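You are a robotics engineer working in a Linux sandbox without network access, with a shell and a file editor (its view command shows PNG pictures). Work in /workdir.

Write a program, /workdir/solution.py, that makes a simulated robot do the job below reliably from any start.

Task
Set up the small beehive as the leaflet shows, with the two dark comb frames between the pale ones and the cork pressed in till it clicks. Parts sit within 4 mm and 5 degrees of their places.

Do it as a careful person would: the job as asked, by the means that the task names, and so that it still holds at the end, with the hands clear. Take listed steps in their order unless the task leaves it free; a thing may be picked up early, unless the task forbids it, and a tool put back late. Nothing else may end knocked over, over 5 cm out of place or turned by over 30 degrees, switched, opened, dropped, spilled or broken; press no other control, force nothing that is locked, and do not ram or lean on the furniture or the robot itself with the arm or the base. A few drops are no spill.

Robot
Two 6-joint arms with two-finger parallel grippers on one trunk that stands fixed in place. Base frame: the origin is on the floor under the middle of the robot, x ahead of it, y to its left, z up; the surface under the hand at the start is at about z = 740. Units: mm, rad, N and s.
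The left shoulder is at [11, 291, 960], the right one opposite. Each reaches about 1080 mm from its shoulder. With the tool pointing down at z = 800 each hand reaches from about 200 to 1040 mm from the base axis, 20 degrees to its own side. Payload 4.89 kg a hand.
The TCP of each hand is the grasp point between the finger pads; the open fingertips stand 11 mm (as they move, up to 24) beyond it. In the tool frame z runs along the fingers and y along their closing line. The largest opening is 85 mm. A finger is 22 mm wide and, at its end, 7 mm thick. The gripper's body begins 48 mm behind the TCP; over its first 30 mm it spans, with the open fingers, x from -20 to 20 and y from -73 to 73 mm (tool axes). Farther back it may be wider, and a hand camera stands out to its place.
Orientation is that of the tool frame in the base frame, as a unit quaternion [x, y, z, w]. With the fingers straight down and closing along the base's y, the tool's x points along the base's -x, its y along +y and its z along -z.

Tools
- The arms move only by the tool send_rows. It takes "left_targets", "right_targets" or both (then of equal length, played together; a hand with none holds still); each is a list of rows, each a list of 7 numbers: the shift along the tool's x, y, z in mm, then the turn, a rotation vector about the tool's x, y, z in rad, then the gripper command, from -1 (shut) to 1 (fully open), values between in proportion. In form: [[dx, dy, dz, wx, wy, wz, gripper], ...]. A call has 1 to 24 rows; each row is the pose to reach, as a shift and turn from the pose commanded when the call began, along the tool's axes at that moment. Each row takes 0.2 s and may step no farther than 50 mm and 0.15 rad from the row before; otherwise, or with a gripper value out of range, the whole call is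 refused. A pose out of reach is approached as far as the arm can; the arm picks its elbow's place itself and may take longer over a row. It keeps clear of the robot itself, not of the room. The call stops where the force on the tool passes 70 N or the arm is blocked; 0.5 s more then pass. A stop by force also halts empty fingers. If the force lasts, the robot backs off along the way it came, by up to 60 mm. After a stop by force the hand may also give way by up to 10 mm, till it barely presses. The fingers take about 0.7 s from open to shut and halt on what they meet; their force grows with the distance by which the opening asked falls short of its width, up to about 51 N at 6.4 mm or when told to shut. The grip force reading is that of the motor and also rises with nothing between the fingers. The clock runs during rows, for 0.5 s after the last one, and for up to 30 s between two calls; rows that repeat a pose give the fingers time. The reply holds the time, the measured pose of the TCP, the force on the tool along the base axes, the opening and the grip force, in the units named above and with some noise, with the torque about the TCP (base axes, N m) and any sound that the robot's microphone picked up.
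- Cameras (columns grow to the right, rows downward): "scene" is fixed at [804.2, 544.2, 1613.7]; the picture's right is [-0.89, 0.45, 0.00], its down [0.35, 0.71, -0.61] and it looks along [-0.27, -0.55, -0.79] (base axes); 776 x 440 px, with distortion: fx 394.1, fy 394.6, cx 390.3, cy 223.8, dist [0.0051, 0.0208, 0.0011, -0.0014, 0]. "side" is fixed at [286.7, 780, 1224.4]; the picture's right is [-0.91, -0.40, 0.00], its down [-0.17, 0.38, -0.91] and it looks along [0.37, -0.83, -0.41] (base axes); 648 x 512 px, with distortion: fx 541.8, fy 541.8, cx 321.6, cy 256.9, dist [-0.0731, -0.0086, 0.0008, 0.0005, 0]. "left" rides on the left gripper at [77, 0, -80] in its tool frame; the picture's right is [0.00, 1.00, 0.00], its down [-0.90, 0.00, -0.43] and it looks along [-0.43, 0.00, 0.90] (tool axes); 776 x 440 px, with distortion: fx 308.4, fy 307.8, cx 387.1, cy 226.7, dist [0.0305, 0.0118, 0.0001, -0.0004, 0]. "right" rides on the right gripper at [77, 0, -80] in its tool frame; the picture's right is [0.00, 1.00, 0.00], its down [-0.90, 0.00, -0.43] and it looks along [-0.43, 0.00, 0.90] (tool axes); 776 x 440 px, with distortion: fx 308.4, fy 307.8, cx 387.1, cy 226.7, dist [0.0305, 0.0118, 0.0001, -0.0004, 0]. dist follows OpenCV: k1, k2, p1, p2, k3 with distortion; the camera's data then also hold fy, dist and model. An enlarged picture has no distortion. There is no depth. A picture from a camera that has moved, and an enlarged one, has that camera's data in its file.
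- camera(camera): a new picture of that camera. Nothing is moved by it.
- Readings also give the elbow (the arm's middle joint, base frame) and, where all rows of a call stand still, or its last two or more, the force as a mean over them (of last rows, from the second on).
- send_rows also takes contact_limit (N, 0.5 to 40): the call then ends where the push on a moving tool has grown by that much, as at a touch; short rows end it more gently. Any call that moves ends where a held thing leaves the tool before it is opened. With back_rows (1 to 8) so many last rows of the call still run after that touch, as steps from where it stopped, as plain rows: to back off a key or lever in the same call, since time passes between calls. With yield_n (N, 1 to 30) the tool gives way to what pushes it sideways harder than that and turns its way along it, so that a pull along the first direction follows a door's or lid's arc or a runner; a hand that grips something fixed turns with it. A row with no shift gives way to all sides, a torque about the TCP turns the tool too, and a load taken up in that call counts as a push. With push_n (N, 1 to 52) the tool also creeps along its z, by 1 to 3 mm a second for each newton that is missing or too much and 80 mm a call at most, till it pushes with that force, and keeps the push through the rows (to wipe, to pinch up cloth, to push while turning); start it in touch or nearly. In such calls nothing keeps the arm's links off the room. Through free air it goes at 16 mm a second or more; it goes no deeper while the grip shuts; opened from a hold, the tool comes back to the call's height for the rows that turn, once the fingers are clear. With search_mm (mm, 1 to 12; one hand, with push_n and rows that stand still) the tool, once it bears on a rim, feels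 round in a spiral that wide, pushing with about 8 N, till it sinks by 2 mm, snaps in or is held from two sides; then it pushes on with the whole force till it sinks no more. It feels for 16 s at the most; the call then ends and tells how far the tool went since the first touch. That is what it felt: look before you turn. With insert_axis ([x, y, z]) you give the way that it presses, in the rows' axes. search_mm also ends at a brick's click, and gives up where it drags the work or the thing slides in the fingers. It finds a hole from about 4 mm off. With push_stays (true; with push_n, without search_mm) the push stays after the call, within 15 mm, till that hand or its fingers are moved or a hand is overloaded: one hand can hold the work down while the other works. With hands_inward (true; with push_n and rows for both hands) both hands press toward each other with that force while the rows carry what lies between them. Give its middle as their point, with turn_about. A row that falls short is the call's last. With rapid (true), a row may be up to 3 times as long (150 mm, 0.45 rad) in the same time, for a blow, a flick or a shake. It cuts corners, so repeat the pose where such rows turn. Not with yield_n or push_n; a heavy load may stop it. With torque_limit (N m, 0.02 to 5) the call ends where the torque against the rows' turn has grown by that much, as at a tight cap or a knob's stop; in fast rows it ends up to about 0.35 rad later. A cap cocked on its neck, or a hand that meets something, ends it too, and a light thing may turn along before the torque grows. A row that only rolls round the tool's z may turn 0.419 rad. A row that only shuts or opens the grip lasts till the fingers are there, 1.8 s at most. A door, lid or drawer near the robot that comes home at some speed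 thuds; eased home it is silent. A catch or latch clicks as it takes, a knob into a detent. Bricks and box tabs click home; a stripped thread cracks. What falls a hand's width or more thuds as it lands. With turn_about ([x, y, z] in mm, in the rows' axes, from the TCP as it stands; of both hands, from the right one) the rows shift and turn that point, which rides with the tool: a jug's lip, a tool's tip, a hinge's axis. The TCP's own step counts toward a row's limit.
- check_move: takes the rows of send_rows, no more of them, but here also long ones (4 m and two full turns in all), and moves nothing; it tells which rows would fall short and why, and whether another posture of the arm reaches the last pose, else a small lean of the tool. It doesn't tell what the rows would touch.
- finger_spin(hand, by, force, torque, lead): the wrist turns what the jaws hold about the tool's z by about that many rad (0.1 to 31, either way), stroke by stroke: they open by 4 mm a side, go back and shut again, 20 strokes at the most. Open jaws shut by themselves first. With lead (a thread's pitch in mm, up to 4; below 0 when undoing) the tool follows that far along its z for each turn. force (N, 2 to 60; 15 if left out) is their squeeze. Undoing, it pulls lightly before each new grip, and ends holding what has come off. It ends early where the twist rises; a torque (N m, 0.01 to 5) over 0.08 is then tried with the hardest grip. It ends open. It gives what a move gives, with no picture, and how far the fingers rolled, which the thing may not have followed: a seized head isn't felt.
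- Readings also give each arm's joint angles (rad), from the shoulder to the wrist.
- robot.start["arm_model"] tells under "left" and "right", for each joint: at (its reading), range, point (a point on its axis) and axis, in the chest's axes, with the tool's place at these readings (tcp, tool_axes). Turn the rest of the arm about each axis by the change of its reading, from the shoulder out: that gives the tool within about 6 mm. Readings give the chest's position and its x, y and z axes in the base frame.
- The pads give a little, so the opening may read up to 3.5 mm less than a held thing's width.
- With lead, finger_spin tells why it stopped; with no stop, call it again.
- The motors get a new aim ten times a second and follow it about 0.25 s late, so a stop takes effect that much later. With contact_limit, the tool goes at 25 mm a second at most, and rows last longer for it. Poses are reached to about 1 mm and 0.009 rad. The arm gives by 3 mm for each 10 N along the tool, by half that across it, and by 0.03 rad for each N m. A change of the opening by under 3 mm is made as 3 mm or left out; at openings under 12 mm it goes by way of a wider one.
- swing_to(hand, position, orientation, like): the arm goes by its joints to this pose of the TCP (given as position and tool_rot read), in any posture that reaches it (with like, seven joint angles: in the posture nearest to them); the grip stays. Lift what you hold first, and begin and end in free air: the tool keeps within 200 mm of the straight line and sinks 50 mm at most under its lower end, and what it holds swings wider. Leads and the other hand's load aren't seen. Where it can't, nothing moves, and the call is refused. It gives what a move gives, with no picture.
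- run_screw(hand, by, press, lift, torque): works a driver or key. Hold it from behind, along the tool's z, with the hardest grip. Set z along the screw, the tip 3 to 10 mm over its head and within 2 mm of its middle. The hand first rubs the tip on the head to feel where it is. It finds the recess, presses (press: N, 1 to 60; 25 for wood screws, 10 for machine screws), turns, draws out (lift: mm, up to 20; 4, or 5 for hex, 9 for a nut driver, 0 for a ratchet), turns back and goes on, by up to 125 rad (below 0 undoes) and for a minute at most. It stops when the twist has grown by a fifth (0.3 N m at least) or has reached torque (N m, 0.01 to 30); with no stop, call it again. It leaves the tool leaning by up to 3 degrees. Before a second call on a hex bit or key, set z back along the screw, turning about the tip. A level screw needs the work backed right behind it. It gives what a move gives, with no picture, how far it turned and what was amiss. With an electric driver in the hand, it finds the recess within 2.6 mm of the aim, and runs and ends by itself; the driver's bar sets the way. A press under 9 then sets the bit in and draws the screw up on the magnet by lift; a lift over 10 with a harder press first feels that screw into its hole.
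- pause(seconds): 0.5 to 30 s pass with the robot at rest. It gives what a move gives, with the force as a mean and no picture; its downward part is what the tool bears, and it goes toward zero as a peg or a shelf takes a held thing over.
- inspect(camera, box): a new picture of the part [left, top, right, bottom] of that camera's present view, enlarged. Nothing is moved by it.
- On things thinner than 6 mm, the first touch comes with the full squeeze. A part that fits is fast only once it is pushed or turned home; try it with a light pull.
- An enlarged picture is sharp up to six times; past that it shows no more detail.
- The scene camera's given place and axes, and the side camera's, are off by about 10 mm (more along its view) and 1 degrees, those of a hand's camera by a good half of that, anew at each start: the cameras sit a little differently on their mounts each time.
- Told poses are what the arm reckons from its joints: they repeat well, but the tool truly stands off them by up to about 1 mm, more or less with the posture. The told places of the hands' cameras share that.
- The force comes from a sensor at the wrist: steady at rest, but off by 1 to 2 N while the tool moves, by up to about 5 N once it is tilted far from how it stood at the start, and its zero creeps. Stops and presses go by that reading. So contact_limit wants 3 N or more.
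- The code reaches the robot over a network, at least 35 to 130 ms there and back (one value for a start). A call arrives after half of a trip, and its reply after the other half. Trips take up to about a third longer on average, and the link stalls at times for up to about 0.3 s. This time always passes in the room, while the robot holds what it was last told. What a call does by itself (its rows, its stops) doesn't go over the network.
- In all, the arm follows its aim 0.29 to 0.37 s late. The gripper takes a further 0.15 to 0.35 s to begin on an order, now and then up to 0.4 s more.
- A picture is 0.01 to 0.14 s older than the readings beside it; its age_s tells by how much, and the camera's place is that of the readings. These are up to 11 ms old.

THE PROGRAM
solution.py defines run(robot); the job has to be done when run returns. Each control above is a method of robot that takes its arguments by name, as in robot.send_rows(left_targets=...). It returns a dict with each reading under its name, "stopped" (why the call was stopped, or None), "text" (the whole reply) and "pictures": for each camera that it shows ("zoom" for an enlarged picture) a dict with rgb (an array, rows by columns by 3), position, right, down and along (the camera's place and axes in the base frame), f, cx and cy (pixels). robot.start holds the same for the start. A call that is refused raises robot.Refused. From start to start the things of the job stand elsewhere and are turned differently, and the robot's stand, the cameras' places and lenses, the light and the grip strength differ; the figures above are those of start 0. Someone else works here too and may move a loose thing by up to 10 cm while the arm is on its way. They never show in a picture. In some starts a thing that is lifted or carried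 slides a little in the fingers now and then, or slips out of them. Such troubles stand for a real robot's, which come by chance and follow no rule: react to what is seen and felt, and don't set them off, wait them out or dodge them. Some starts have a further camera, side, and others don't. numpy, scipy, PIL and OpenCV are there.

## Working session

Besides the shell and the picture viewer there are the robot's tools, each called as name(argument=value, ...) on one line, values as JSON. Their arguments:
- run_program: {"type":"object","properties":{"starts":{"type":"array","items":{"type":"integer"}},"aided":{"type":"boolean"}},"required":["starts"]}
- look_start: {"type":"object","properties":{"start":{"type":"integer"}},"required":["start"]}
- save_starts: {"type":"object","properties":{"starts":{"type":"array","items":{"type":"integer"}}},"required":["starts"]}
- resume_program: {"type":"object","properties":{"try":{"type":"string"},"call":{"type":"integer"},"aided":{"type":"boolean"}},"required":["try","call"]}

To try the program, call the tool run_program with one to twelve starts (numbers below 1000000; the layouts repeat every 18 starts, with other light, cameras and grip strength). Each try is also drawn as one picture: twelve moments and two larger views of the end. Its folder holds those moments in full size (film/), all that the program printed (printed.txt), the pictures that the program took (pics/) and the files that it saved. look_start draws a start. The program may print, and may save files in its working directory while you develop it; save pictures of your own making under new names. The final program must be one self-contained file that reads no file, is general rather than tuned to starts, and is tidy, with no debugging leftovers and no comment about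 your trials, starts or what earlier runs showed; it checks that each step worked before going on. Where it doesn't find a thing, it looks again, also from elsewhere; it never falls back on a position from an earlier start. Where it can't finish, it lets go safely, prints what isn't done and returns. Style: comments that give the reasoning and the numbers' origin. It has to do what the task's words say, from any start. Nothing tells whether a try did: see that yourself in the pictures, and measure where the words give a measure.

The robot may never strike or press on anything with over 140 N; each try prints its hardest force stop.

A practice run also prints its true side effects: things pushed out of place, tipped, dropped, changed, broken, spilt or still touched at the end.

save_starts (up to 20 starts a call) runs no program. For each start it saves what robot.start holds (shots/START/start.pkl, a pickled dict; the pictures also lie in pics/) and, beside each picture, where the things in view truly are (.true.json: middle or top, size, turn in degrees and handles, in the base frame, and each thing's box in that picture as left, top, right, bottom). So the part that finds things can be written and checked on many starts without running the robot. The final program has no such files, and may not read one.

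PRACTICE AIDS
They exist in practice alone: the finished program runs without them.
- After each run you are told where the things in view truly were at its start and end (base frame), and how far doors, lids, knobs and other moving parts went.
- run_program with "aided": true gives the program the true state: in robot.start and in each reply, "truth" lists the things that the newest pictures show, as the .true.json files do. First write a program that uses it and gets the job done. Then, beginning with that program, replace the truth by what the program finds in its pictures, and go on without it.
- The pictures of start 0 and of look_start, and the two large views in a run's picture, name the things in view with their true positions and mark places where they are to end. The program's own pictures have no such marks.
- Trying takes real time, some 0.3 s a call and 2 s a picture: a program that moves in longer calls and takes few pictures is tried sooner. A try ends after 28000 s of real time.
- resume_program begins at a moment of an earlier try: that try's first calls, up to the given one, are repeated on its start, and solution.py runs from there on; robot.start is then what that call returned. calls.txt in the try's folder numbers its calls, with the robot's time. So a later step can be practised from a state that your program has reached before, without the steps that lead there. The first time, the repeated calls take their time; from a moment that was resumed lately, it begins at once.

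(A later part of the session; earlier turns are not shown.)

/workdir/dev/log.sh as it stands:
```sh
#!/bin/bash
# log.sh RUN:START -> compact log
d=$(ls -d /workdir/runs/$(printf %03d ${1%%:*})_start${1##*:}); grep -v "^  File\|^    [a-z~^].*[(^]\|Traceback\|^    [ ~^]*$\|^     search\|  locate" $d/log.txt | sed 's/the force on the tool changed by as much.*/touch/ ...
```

```bash
cd /workdir && dev/log.sh 24:1 220 | grep -v "\] go"
```

```text
seen True [760.46  39.97 761.98] ([761.0, 41.0, 761.0], None, 89)
     #60 left {'cl': 4} rows 11 asked [ 0.02  0.06 15.96] at [760.8, 39.7, 794.4] F [0.4, -0.4, 1.4] T [0.09, 0.07, 0.0] w 84.8 STOP stopped in row 11 (left hand): touch
     #61 left {'push_n': 5} rows 3 asked [ 0. -0. -0.] at [760.3, 39.9, 794.3] F [-0.4, -0.3, 3.9] T [0.13, 0.07, -0.01] w 85.1   
     #62 left {'push_n': 5} rows 21 asked [-0.  0.  0.] at [759.6, 40.1, 793.8] F [-1.1, 0.0, 4.7] T [0.29, -0.04, 0.05] w 85.1   
None
     #63 left {'push_n': 1} rows 4 asked [-0.  0.  0.] at [759.9, 39.9, 794.8] F [0.0, -1.0, 1.5] T [0.17, 0.02, -0.02] w 84.8   
ASKED 5 0 0 -45 GOT [21.83  0.2  -0.42] [ -0.07   0.28 -14.81] 1.0 ([782.0, 41.0, 761.0], None, 89)
seen True [782.35  40.16 761.7 ] ([782.0, 41.0, 761.0], None, 89)
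     #69 left {'cl': 4} rows 11 asked [ 0.06  0.02 15.68] at [782.9, 39.9, 794.7] F [0.1, 0.3, 2.1] T [-0.03, 0.01, -0.01] w 84.8 STOP stopped in row 11 (left hand): touch
     #70 left {'push_n': 5} rows 3 asked [-0.  0.  0.] at [783.0, 39.8, 794.6] F [-0.7, 0.3, 4.5] T [0.03, -0.03, 0.0] w 84.8   
     #71 left {'push_n': 5} rows 21 asked [ -8.24 -57.73   0.  ] at [812.7, -9.1, 794.3] F [-0.7, 2.0, 6.2] T [0.03, 0.05, 0.0] w 85.1   
None
     #72 left {'push_n': 1} rows 4 asked [-0.  0.  0.] at [812.6, -9.3, 794.8] F [0.0, 0.5, 0.9] T [-0.01, 0.02, -0.02] w 84.8   
ASKED 5 30 -50 0 GOT [ 26.37 -44.95   0.08] [ 0.11 -0.17 -0.33] 1.0 ([809.0, -4.0, 761.0], None, 89)
seen True [808.98  -4.54 761.88] ([809.0, -4.0, 761.0], None, 89)
     #78 left {'cl': 4} rows 11 asked [-0.01 -0.08 15.94] at [808.7, -4.9, 794.6] F [0.2, -0.4, 1.2] T [0.07, 0.02, -0.01] w 84.8 STOP stopped in row 11 (left hand): touch
     #79 left {'push_n': 10} rows 3 asked [ 0. -0.  0.] at [808.7, -5.2, 794.0] F [-2.0, -0.2, 10.3] T [0.22, 0.03, 0.01] w 85.6   
     #80 left {'push_n': 10} rows 21 asked [0. 0. 0.] at [809.8, -5.9, 791.9] F [0.5, -2.1, 8.7] T [0.03, -0.04, -0.2] w 86.4   
None
     #81 left {'push_n': 1} rows 4 asked [0. 0. 0.] at [808.6, -4.7, 794.2] F [1.0, -0.4, 3.4] T [0.11, 0.12, -0.02] w 85.1 STOP stopped in row 4 (left hand): the held thing left the tool
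ASKED 10 0 0 45 GOT [-0.6   1.56 -0.56] [-0.39  0.   16.67] 0.9851851851851852 ([809.0, -2.0, 761.0], None, 89)
seen True [808.65  -3.2  761.91] ([809.0, -2.0, 761.0], None, 89)
     #87 left {'cl': 4} rows 11 asked [-0.1   0.01 15.93] at [808.3, -2.7, 794.6] F [0.3, -0.6, 1.5] T [0.1, 0.05, -0.01] w 84.8 STOP stopped in row 11 (left hand): touch
     #88 left {'push_n': 5} rows 3 asked [ 0.  0. -0.] at [808.3, -2.7, 794.5] F [-0.2, 0.2, 4.1] T [0.07, 0.07, -0.02] w 84.8   
     #89 left {'push_n': 5} rows 21 asked [-8.31 57.71 -0.07] at [779.3, 46.9, 794.3] F [1.1, -0.7, 3.8] T [0.04, 0.03, 0.03] w 85.1   
None
     #90 left {'push_n': 1} rows 4 asked [-0. -0.  0.] at [778.4, 47.5, 794.5] F [-0.1, -0.6, 0.7] T [0.15, -0.04, -0.01] w 84.8   
ASKED 5 -30 50 -45 GOT [-27.9   46.68   0.22] [  0.16  -0.06 -41.65] 0.9939759036144579 ([781.0, 44.0, 761.0], None, 89)
seen True [780.77  43.64 761.99] ([781.0, 44.0, 761.0], None, 89)
     #96 left {'cl': 4} rows 11 asked [-0.03  0.13 15.79] at [780.9, 43.0, 794.6] F [0.5, 0.7, 1.7] T [-0.06, 0.1, -0.01] w 84.8 STOP stopped in row 11 (left hand): touch
     #97 left {'push_n': 3} rows 3 asked [0. 0. 0.] at [780.8, 42.9, 794.5] F [-0.1, 0.6, 3.9] T [-0.02, 0.05, 0.0] w 84.8   
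     #98 left {'push_n': 3} rows 21 asked [-0. -0.  0.] at [780.8, 44.1, 794.4] F [0.1, -0.5, 2.1] T [-0.03, -0.02, -0.03] w 84.8   
None
     #99 left {'push_n': 1} rows 4 asked [-0.  0.  0.] at [780.8, 44.0, 794.6] F [0.8, -0.3, 0.7] T [0.04, 0.09, -0.02] w 84.8   
ASKED 3 0 0 30 GOT [11.74  4.87  0.01] [-0.22 -0.21  8.35] 1.0 ([793.0, 49.0, 761.0], None, 89)
```

```bash
cd /workdir && ls && wc -l src/* && cat dev/build.sh && cat src/00_head.py src/10_geometry.py src/20_models.py
```

```text
dev
pics
runs
shots
solution.py
src
start0
    22 src/00_head.py
   139 src/10_geometry.py
   146 src/20_models.py
   315 src/30_vision.py
   249 src/35_hunt.py
   201 src/40_motion.py
   296 src/50_scene.py
   158 src/55_parts.py
   603 src/60_task.py
  2129 total
#!/bin/bash
# usage: build.sh [final | extra.py ...]
cd /workdir
if [ "$1" = final ]; then cat src/*.py > solution.py; else cat src/*.py dev/hooks.py "$@" > solution.py; fi
python3 -c "import ast;ast.parse(open('solution.py').read())"; wc -l solution.py
"""Set up the small beehive as its leaflet shows.

The order is the leaflet's: the pale frames into the outer notches, the dark ones between them,
the feeder into its bay, the gate down its guides, the crown board, the cork, the roof.

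The parts fit with about 1 mm of play, while the hand cameras are told only to about 6 mm. So
each hand first calibrates its camera on the hive box. From then on every place comes from
fitting a model of the part to the edges in a fresh picture: before each grasp, in the fingers,
before each placing, and once more after letting go.
"""

from contextlib import contextmanager
from copy import copy
from functools import lru_cache
from itertools import chain, islice, permutations, product

import cv2
import numpy as np
from numpy.linalg import inv, norm
from scipy.spatial import ConvexHull, KDTree
from scipy.spatial.transform import Rotation

# ---------------------------------------------------------------------------
# Geometry. A pose is a 4 x 4 matrix; lengths are in mm, angles in rad.
# ---------------------------------------------------------------------------

DEG = np.pi / 180
UP = np.array([0.0, 0.0, 1.0])


def shift(x=0.0, y=0.0, z=0.0):
    pose = np.eye(4)
    pose[:3, 3] = x, y, z
    return pose


def turn(x=0.0, y=0.0, z=0.0):
    """The pose that turns by this rotation vector."""
    pose = np.eye(4)
    pose[:3, :3] = cv2.Rodrigues(np.array([x, y, z], float))[0]
    return pose


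def rotvec(pose):
    return Rotation.from_matrix(pose[:3, :3]).as_rotvec()


def place(pose, points):
    return np.asarray(points, float) @ pose[:3, :3].T + pose[:3, 3]


def heading(pose):
    return np.arctan2(pose[1, 0], pose[0, 0])


def gap(a, b):
    """How far two poses lie apart: (mm, rad)."""
    between = inv(a) @ b
    return norm(between[:3, 3]), norm(rotvec(between))


class Solid:
    """A convex piece of one colour. Its edges are used for fitting only if it is `traced`."""

    def __init__(self, corners, colour=None, traced=True):
        self.corners = np.array(corners, float)
        self.colour, self.traced = colour, traced and colour is not None
        hull = ConvexHull(self.corners)
        self.planes = np.unique(hull.equations.round(5), axis=0)
        self.edges = []
        for i, others in enumerate(hull.neighbors):
            for j in others[others > i]:
                normals = hull.equations[[i, j], :3]
                if normals[0] @ normals[1] < 0.9999:
                    ends = np.intersect1d(hull.simplices[i], hull.simplices[j])
                    self.edges.append((*self.corners[ends], *normals))

    def distance(self, points):
        """Signed distance: exact before a face, a little short before an edge."""
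        return (points @ self.planes[:, :3].T + self.planes[:, 3]).max(-1)

    def hides(self, points, eye):
        """Which of the points lie behind this piece for the eye."""
        outside = points @ self.planes[:, :3].T + self.planes[:, 3] + 0.05
        rate = (eye - points) @ self.planes[:, :3].T
        crossing = -outside / np.where(abs(rate) < 1e-9, 1e-9, rate)
        enter = np.where(rate < 0, crossing, 0).max(1).clip(0)
        leave = np.where(rate >= 0, crossing, 1).min(1).clip(None, 1)
        return enter < leave


def block(xs, ys, zs, colour=None, traced=True):
    """A cuboid; a single number stands for that half size about zero."""
    spans = [(-s, s) if np.isscalar(s) else s for s in (xs, ys, zs)]
    return Solid(list(product(*spans)), colour, traced)


def rounded(xs, ys, zs, radius, colour):
    """A cuboid with rounded edges."""
    ball = np.array([d / norm(d) for d in np.array(list(product((-1, 0, 1), repeat=3))) if d.any()])
    core = np.array(list(product(*[(low + radius, high - radius) for low, high in (xs, ys, zs)])))
    return Solid((core[:, None] + radius * ball).reshape(-1, 3), colour)


def lathed(profile, colour=None, traced=True):
    """A round piece about the z axis, through these (radius, z)."""
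    angles = np.arange(32) * np.pi / 16
    return Solid([(r * np.cos(a), r * np.sin(a), z) for a in angles for r, z in profile],
                 colour, traced)


def drum(radius, zs, colour=None, traced=True):
    return lathed([(radius, z) for z in zs], colour, traced)


class Model:
    """A rigid thing made of convex pieces, with points spread along its edges.

    A short edge gets up to `least` points, so that a bar's ends count beside its long sides.
    `decals` are thin pieces that stand for holes and openings when the thing is drawn.
    """

    def __init__(self, solids, spacing, decals=(), least=1):
        self.solids, self.decals = solids, list(decals)
        self.corners = np.vstack([s.corners for s in solids])
        self.low, self.high = self.corners.min(0), self.corners.max(0)
        self.middle = (self.low + self.high) / 2
        self.radius = norm(self.corners - self.middle, axis=1).max()
        rows, colours = [], []
        for solid in solids + self.decals:
            for a, b, n1, n2 in solid.edges if solid.traced else ():
                count = max(int(norm(b - a) / spacing), min(least, int(norm(b - a) / 1.2) + 1))
                for t in (np.arange(count) + 0.5) / count:
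                    rows.append((a + t * (b - a), (b - a) / norm(b - a), n1, n2))
                    colours.append(solid.colour)
        rows = np.array(rows).reshape(-1, 4, 3)
        # Where another piece carries on flush with a face, there is no edge to be seen.
        points, n1, n2 = rows[:, 0], rows[:, 2], rows[:, 3]
        real = ((self.distance(points + 0.3 * n1 - 0.1 * n2) > 0)
                & (self.distance(points + 0.3 * n2 - 0.1 * n1) > 0))
        self.points, self.tangents, self.n1, self.n2 = rows[real].transpose(1, 0, 2)
        self.colours = np.array(colours)[real]

    def distance(self, points):
        return np.min([s.distance(points) for s in self.solids], axis=0)

    def hides(self, points, eye):
        return np.any([s.hides(points, eye) for s in self.solids], axis=0)

    def visible(self, eye):
        """(edge points in sight, which of them lie on the outline of their piece)."""
        sight = (eye - self.points) / norm(eye - self.points, axis=1, keepdims=True)
        facing1, facing2 = (self.n1 * sight).sum(1), (self.n2 * sight).sum(1)
        outline = (facing1 > 0) != (facing2 > 0)
        # Beside a face seen at a grazing angle, a crease can't be told from the outline.
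        crease = (np.minimum(facing1, facing2) > 0.2) & ((self.n1 * self.n2).sum(1) < 0.9)
        index = np.flatnonzero(outline | crease)
        index = index[~self.hides(self.points[index], eye)]
        return index, outline[index]


# ---------------------------------------------------------------------------
# The things. Sizes were measured by triangulation in hand camera pictures. Each thing's
# origin is under its middle, z up. Pieces are listed from the bottom up, as they are drawn.
# ---------------------------------------------------------------------------

TABLE_Z = 740.0

# Hive box: x runs toward the feeder bay, the entrance is on the -y side.
RIM_Z, LEDGE_Z, NOTCH_Z, FLOOR_Z = 124.0, 116.0, 100.0, 12.0
NOTCH_X = (-79.0, -43.0, -7.0, 29.0)
BAY_X, GUIDES_X, WALL_Y, GUIDES_TOP_Z = 74.0, -43.0, -79.0, 70.0


def box_model():
    pieces = [block(105, 73, (0, FLOOR_Z)), block((-83, -3), (-105, WALL_Y), (0, FLOOR_Z), 'white')]
    for xs in ((-71, -59), (-27, -15)):
        pieces.append(block(xs, (-87.5, -84), (FLOOR_Z, GUIDES_TOP_Z), 'white'))
    for xs in ((-71, -63.5), (-22.5, -15)):
        pieces.append(block(xs, (-84, WALL_Y), (FLOOR_Z, GUIDES_TOP_Z), 'white', False))
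    for side in (-1, 1):
        pieces.append(block(111, sorted((73 * side, 79 * side)), (0, RIM_Z), 'blue'))
        pieces.append(block(sorted((105 * side, 111 * side)), 73, (0, RIM_Z), 'blue'))
        pieces.append(block(sorted((97 * side, 105 * side)), 73, (0, LEDGE_Z)))
        pieces.append(block(97, sorted((65 * side, 73 * side)), (0, NOTCH_Z)))
        teeth = np.r_[-97, np.add.outer(NOTCH_X, (-12, 12)).ravel(), 97].reshape(-1, 2)
        pieces += [block(xs, sorted((65 * side, 73 * side)), (NOTCH_Z, LEDGE_Z)) for xs in teeth]
    opening = block(105, 73, (RIM_Z - 0.1, RIM_Z), 'other', False)
    return Model(pieces, 6, [opening])


def frame_model(colour, comb=None):
    """A 22 x 144 x 12 top bar along y, with 80 mm of frame hanging under it. While it hangs,
    only the bar is in sight; the rest is traced if the comb's colour is given."""
    pieces = [block(9.5, 58, (0, 80), colour if comb else 'other', bool(comb)),
              block(11, 72, (80, 92), colour)]
    return Model(pieces, 3, [block(9.6, 52, (6, 80), comb, False)] if comb else [], least=16)


def feeder_model():
    """An open 44 x 127 x 100 trough with a 12 mm bar across it. Its 3 mm walls are rounded
    above and below, draw in by 1.4 mm toward the foot, and meet in corners of 4 mm radius."""
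    arc = [(np.cos(a), np.sin(a)) for a in np.linspace(0, np.pi / 2, 5)]
    section = [(-4.5, 0)] + [(2.5 * c - 3.9, 2.5 - 2.5 * s) for c, s in arc]
    section += [(side * (1.1 + c / 2) - 1.6, 99.5 + s / 2) for c, s in arc for side in (-1, 1)]
    pieces = [block(19, 60, (0, 3), 'green', False), block(19, 6, (60, 99), 'green')]
    for side in (-1, 1):
        walls = [[(side * (22 + out), y, z) for out, z in section for y in (-59.5, 59.5)],
                 [(x, side * (63.5 + out), z) for out, z in section for x in (-18, 18)]]
        walls += [[(side * (18 + out + 4 * c), end * (59.5 + out + 4 * s), z) for c, s in arc
                   for out, z in ((-1.4, 1), (0, 99))] for end in (-1, 1)]
        for corners in walls:
            wall = Solid(corners, 'green')
            # Only its long, rounded edges are real; the others are where it joins the next.
            wall.edges = [(a, b, n1, n2) for a, b, n1, n2 in wall.edges
                          if norm(b - a) > 30 and n1 @ n2 > 0.85]
            pieces.append(wall)
    return Model(pieces, 3)


def gate_model():
    """A 40 x 4 x 88 plate, its back at y = 0, with a knob at the top and two air slits."""
    plate = Solid([(side * x, y, z) for side in (-1, 1) for y in (-4, 0)
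                   for x, z in ((17, 0), (20, 3), (20, 88))], 'yellow')
    slits = [block(12, (-4, 0), (z - 2, z + 2), 'other', False) for z in (10, 17)]
    return Model([rounded((-11, 11), (-22.3, -2), (68.5, 88), 2, 'yellow'), plate], 2, slits)


def roof_model():
    slopes = [Solid([(x, side * y, z - depth) for x in (-125, 125) for depth in (0, 3)
                     for y, z in ((0, 71), (97, 25.5))], 'red') for side in (-1, 1)]
    skirt = Solid([(x, y, z) for x in (-119, 119)
                   for y, z in ((-87, 0), (87, 0), (-87, 26), (87, 26), (0, 67))], 'white')
    return Model([skirt, *slopes, block(80, 9, (67, 92), 'white')], 5, least=14)


def leaflet_model():
    """The card leans back from its lower edge, which is its x axis. Only its foot is searched
    for, as its top is seen against the white wall or not at all."""
    foot, rest = (Solid([(x, 190 * t + dy, 265 * t) for x in (-210, 210) for dy in (0, 2)
                         for t in span], colour, colour == 'white')
                  for span, colour in (((0, 0.15), 'white'), ((0.15, 1), 'any')))
    card = Model([rest, foot], 8)
    card.middle = foot.corners.mean(0)
    return card


BOX = box_model()
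PALE_FRAME, DARK_FRAME = frame_model('wood'), frame_model('brown')
FALLEN = {PALE_FRAME: frame_model('wood', 'yellow'), DARK_FRAME: frame_model('brown', 'comb')}
FEEDER, GATE, ROOF = feeder_model(), gate_model(), roof_model()
BOARD = Model([block(104, 72, (0, 8), 'wood'), drum(22, (8, 24), 'white')], 4,
              [drum(13.4, (23.9, 24), 'other', False)])
CORK = Model([lathed([(12.5, 0), (13, 2), (13, 12.5)], 'wood'),
              lathed([(17, 12.5), (17, 24), (15.3, 26)], 'wood')], 2)
STAND = Model([block(25, 40, (0, 35), 'wood')], 4, [block(2.5, 21, (34.9, 35), 'other', False)])
# The rack's x runs across the frames; they hang 12 mm above the table.
RACK = Model([block(116, 82, (0, 6))] + [block(98, sorted((side * y, side * 79)), (0, z))
                                         for side in (-1, 1) for y, z in ((65, 92), (73, 102))], 10)
RACK_HANG_Z, RACK_PITCH = 12.0, 50.0
LEAFLET = leaflet_model()


def fingertips(opening):
    """How far the fingertips stand beyond the TCP: 11 mm when open and 24 when shut, as
    the fingers swing on 57.5 mm links that stand 37 mm out when open."""
    return 11 + np.sqrt(57.5 ** 2 - (37 - (85 - opening) / 2) ** 2) - 44


@lru_cache(maxsize=None)
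def hand_model(opening):
    """The gripper in its tool frame, at an opening in whole mm, without the camera."""
    half, tip = opening / 2, fingertips(opening)
    palm = Solid([(x, side * y, z) for x in (-21, 21) for side in (-1, 1)
                  for y, z in ((22, -48), (42, -85), (42, -100))])
    pieces = [palm, drum(39, (-200, -98)), block((-58, -36), 18, (-127, -82))]
    for side in (-1, 1):
        finger = [(half, tip), (half + 7, tip), (half + 12, tip - 9), (half + 12.5, tip - 38),
                  (half, tip - 38)]
        knuckle = [(half + 2, tip - 36), (half + 13, tip - 36), (half + 30, tip - 44),
                   (half + 33, tip - 53), (half + 3, tip - 50)]
        links = [(half + 4, tip - 48), (half + 33, tip - 53), (64 + opening / 9, -72), (55, -84), (8, -80)]
        for outline, width in ((finger, 11), (knuckle, 14), (links, 20)):
            pieces.append(Solid([(x, side * y, z) for x in (-width, width) for y, z in outline]))
    return Model(pieces, 10)


CAMERA_BODY = block((36, 105), 20, (-129, -74))


@lru_cache(maxsize=None)
def whole_hand(opening):
    """The gripper with its camera, for reckoning clearances."""
    return Model(hand_model(opening).solids + [CAMERA_BODY], 10)


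@lru_cache(maxsize=None)
def hand_points(opening):
    return surface_points(whole_hand(opening).solids)


def surface_points(solids, spacing=12):
    points = np.vstack([np.linspace(a, b, int(norm(b - a) / spacing) + 2)
                        for solid in solids for a, b, _, _ in solid.edges])
    return points[np.unique((points / 4).round(), axis=0, return_index=True)[1]]
```

```bash
cd /workdir && cat src/40_motion.py
```

```text
# ---------------------------------------------------------------------------
# The arms.
# ---------------------------------------------------------------------------

DOWN = turn(y=np.pi)
MIRROR = np.diag([1.0, -1.0, 1.0, 1.0])
# From robot.start['arm_model'], for the left arm; the right one is its mirror image.
SHOULDER = np.array([60.0, 420.0, 0.0])
UPPER_ARM, FOREARM, WRIST_ASIDE, WRIST_LINK, WRIST_TO_TCP = 425.0, 392.0, 134.0, 100.0, 242.0
ROLL_RANGE, WRIST_RADIUS = 3.054, 62.0
# check_move tells that the arm meets the trunk when its elbow folds farther than this.
ELBOW_RANGE = 2.77
FULLY_OPEN = 85.0


class Setback(Exception):
    """A step went otherwise than planned; it is begun again from a fresh look."""


def upright(x, y, z, yaw):
    """The pose of a tool that points down; at yaw 0 its camera looks away from the robot."""
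    return shift(x, y, z) @ turn(z=yaw) @ DOWN


def lean_and_yaw(pose):
    """A tool's orientation as a yaw about the vertical, followed by a lean (rotation vector)."""
    axis = np.cross(-UP, pose[:3, 2])
    lean = axis / (norm(axis) + 1e-12) * np.arctan2(norm(axis), -pose[2, 2])
    return lean, heading(turn(*-lean) @ pose @ DOWN)


def nearest_angle(angle, to):
    return to + (angle - to + np.pi) % (2 * np.pi) - np.pi


class Posture:
    """The elbow-up posture that reaches a pose.

    `spare` is the least angle left to a joint's end or a singularity (below 0: out of reach),
    `yaw` the tool's yaw as the wrist has to wind to it, `wrist` the centres of its housings.
    """

    def __init__(self, arm, pose):
        flip = MIRROR if arm.sign < 0 else np.eye(4)
        tool = flip @ inv(arm.chest) @ pose @ flip
        x, z = tool[:3, 0], tool[:3, 2]
        centre = tool[:3, 3] - WRIST_TO_TCP * z - SHOULDER
        pan = np.arctan2(centre[1], centre[0]) + np.arcsin(min(1, WRIST_ASIDE / norm(centre[:2])))
        normal = np.array([-np.sin(pan), np.cos(pan), 0])
        link = np.cross(z, normal)
        off_singular = np.arcsin(min(1, norm(link)))
        link /= norm(link)
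        joints = np.array([centre, centre - WRIST_LINK * link,
                           centre - WRIST_LINK * link + WRIST_ASIDE * normal])
        bend = (norm(joints[2]) ** 2 - UPPER_ARM ** 2 - FOREARM ** 2) / (2 * UPPER_ARM * FOREARM)
        elbow = np.arccos(bend) if abs(bend) < 1 else 1 - abs(bend)
        self.roll = np.arctan2(np.cross(link, x) @ z, -link @ x)
        self.spare = min(elbow - 0.1, ELBOW_RANGE - elbow, off_singular - 0.2,
                         ROLL_RANGE - abs(self.roll))
        self.yaw = nearest_angle(lean_and_yaw(pose)[1], arm.sign * (self.roll + pan))
        self.wrist = place(arm.chest @ flip, joints + SHOULDER)


class Line:
    """A straight move of the TCP. A wound one turns the way round that the wrist can follow."""

    def __init__(self, arm, start, end, wound=False):
        (lean0, yaw0), (lean1, yaw1) = lean_and_yaw(start), lean_and_yaw(end)
        if wound:
            yaw0, yaw1 = Posture(arm, start).yaw, Posture(arm, end).yaw
        else:
            yaw1 = nearest_angle(yaw1, yaw0)
        self.start = np.r_[start[:3, 3], lean0, yaw0]
        self.change = np.r_[end[:3, 3], lean1, yaw1] - self.start
        # A row may go 50 mm and 0.15 rad.
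        angle = norm(self.change[3:6]) + abs(self.change[6])
        self.rows = max(norm(self.change[:3]) / 46, angle / 0.135)

    def at(self, share):
        v = self.start + share * self.change
        return shift(*v[:3]) @ turn(*v[3:6]) @ turn(z=v[6]) @ DOWN


class Arm:
    """One arm with its gripper and camera, and its latest readings."""

    def __init__(self, robot, side):
        self.robot, self.side, self.sign = robot, side, 1 if side == 'left' else -1
        self.chest = shift(*robot.start['chest position'])
        self.chest[:3, :3] = np.array(robot.start['chest axes']).T
        self.read(robot.start)
        self.aim, self.opening = self.pose, FULLY_OPEN
        self.partner, self.mount = None, np.eye(4)
        self.table, self.view, self.camera, self.heard = None, None, None, ''
        self.held, self.grasp, self.held_width, self.used = None, None, None, None

    def read(self, reply):
        self.pose = shift(*reply[self.side + '_position'])
        self.pose[:3, :3] = Rotation.from_quat(reply[self.side + '_tool_rot']).as_matrix()
        self.width = reply[self.side + '_gripper_width']
        self.force = np.array(reply[self.side + '_ft_force'])
        self.torque = np.array(reply[self.side + '_ft_torque'])

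    def send(self, poses, **options):
        """One call. Its rows count from the commanded pose, which isn't told. The joints
        move in steps of 0.1 degrees, so a measured pose lies up to 0.7 mm off the commanded
        one, and `aim` follows the measurements only by a third each time."""
        back, grip = inv(self.aim), 2 * self.opening / FULLY_OPEN - 1
        rows = [[float(v) for v in (*(back @ p)[:3, 3], *rotvec(back @ p), grip)] for p in poses]
        try:
            reply = self.robot.send_rows(**{self.side + '_targets': rows}, **options)
        except self.robot.Refused as refusal:
            self.aim = self.pose
            raise Setback(f'a move was refused: {refusal}') from None
        for arm in (self, self.partner):
            arm.read(reply)
        self.heard += str(reply.get('heard', ''))
        off = inv(poses[-1]) @ self.pose
        if reply['stopped'] or 'push_n' in options or norm(off[:3, 3]) > 3:
            self.aim = self.pose
        else:
            self.aim = poses[-1] @ motion(np.r_[off[:3, 3], rotvec(off)] / 3)
        if self.held:
            self.held.pose = self.pose @ self.grasp
        # The fingers go on pressing, so they close up as soon as their part is gone.
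        for arm in (self, self.partner):
            if arm.held and arm.width < arm.held_width - min(5, arm.held_width / 2):
                lost, arm.held = arm.held, None
                lost.astray = True
                raise Setback(f'the {lost.name} slipped out of the fingers')
        return reply

    def move(self, end, wound=False):
        """A straight move through free air, eased in and out so that a held part isn't jerked."""
        line = Line(self, self.aim, end, wound)
        calls = int(line.rows // 20) + 1
        for call in range(calls):
            steps = np.r_[0.4, np.ones(max(0, int(np.ceil(line.rows / calls - 1.1)))), 0.5, 0.2, 0]
            reply = self.send([line.at((call + s) / calls) for s in steps.cumsum() / steps.sum()])
            if reply['stopped']:
                raise Setback(f'the {self.side} arm was stopped: {reply["stopped"]}')
        if gap(self.pose, end)[0] > 8:
            raise Setback(f'the {self.side} arm fell short')

    def feel(self, end, careful=np.inf, limit=5):
        """Move on until something is touched; tells whether that happened.

        A stop takes effect 0.3 s late, so the first and last `careful` mm go in rows of 1.5 mm,
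        which keeps the overshoot to about 7 N.
        """
        line = Line(self, self.aim, end)
        length, marks = max(norm(line.change[:3]), 0.1), [0]
        while marks[-1] < length:
            free = marks[-1] >= careful and length - marks[-1] > careful + 4
            marks.append(min(length, marks[-1] + (5 if free else 1.5)))
        for first in range(1, len(marks), 24):
            poses = [line.at(mark / length) for mark in marks[first:first + 24]]
            if self.send(poses, contact_limit=limit)['stopped']:
                return True
        return False

    def grip(self, opening):
        """Set the fingers and wait for them; they take up to 0.75 s to begin."""
        self.opening = float(np.clip(opening, 0, FULLY_OPEN))
        self.send([self.aim] * 4)

    def take(self, thing, width):
        self.grip(0)
        # The pads give by up to 3.5 mm.
        if not -4.5 < self.width - width < 1.5:
            raise Setback(f'the grip on the {thing.name} is {self.width:.0f} mm wide')
        self.held, self.grasp, self.held_width = thing, inv(self.pose) @ thing.pose, self.width

    def release(self):
        """Open by 2 mm a side; there is no room for more between the frames."""
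        self.held = None
        self.grip(self.width + 4)

    def back_off(self, distance):
        self.move(self.pose @ shift(z=-distance))

    def look(self):
        """A fresh picture; `inspect` gives it without distortion."""
        rows, columns = self.robot.start['pictures'][self.side]['rgb'].shape[:2]
        reply = self.robot.inspect(camera=self.side, box=[0, 0, columns, rows])
        picture = reply['pictures']['zoom']
        if self.table is None:
            self.table = table_colour(picture['rgb'])
        # What lies within 1 mm of a pad is lost in its shadow.
        hands = [(hand_model(max(0, round(a.width) - 2)), a.pose) for a in (self, self.partner)]
        self.view = View(picture, self.mount, self.table, hands)
        self.camera = inv(self.pose) @ self.view.told
        return self.view

    def foresee(self, pose, opening):
        """The camera's field of view as it would be at a pose; the picture in it is stale."""
        view = copy(self.view)
        view.pose, view.near = pose @ self.camera @ self.mount, [(hand_model(round(opening)), pose)]
        return view
```

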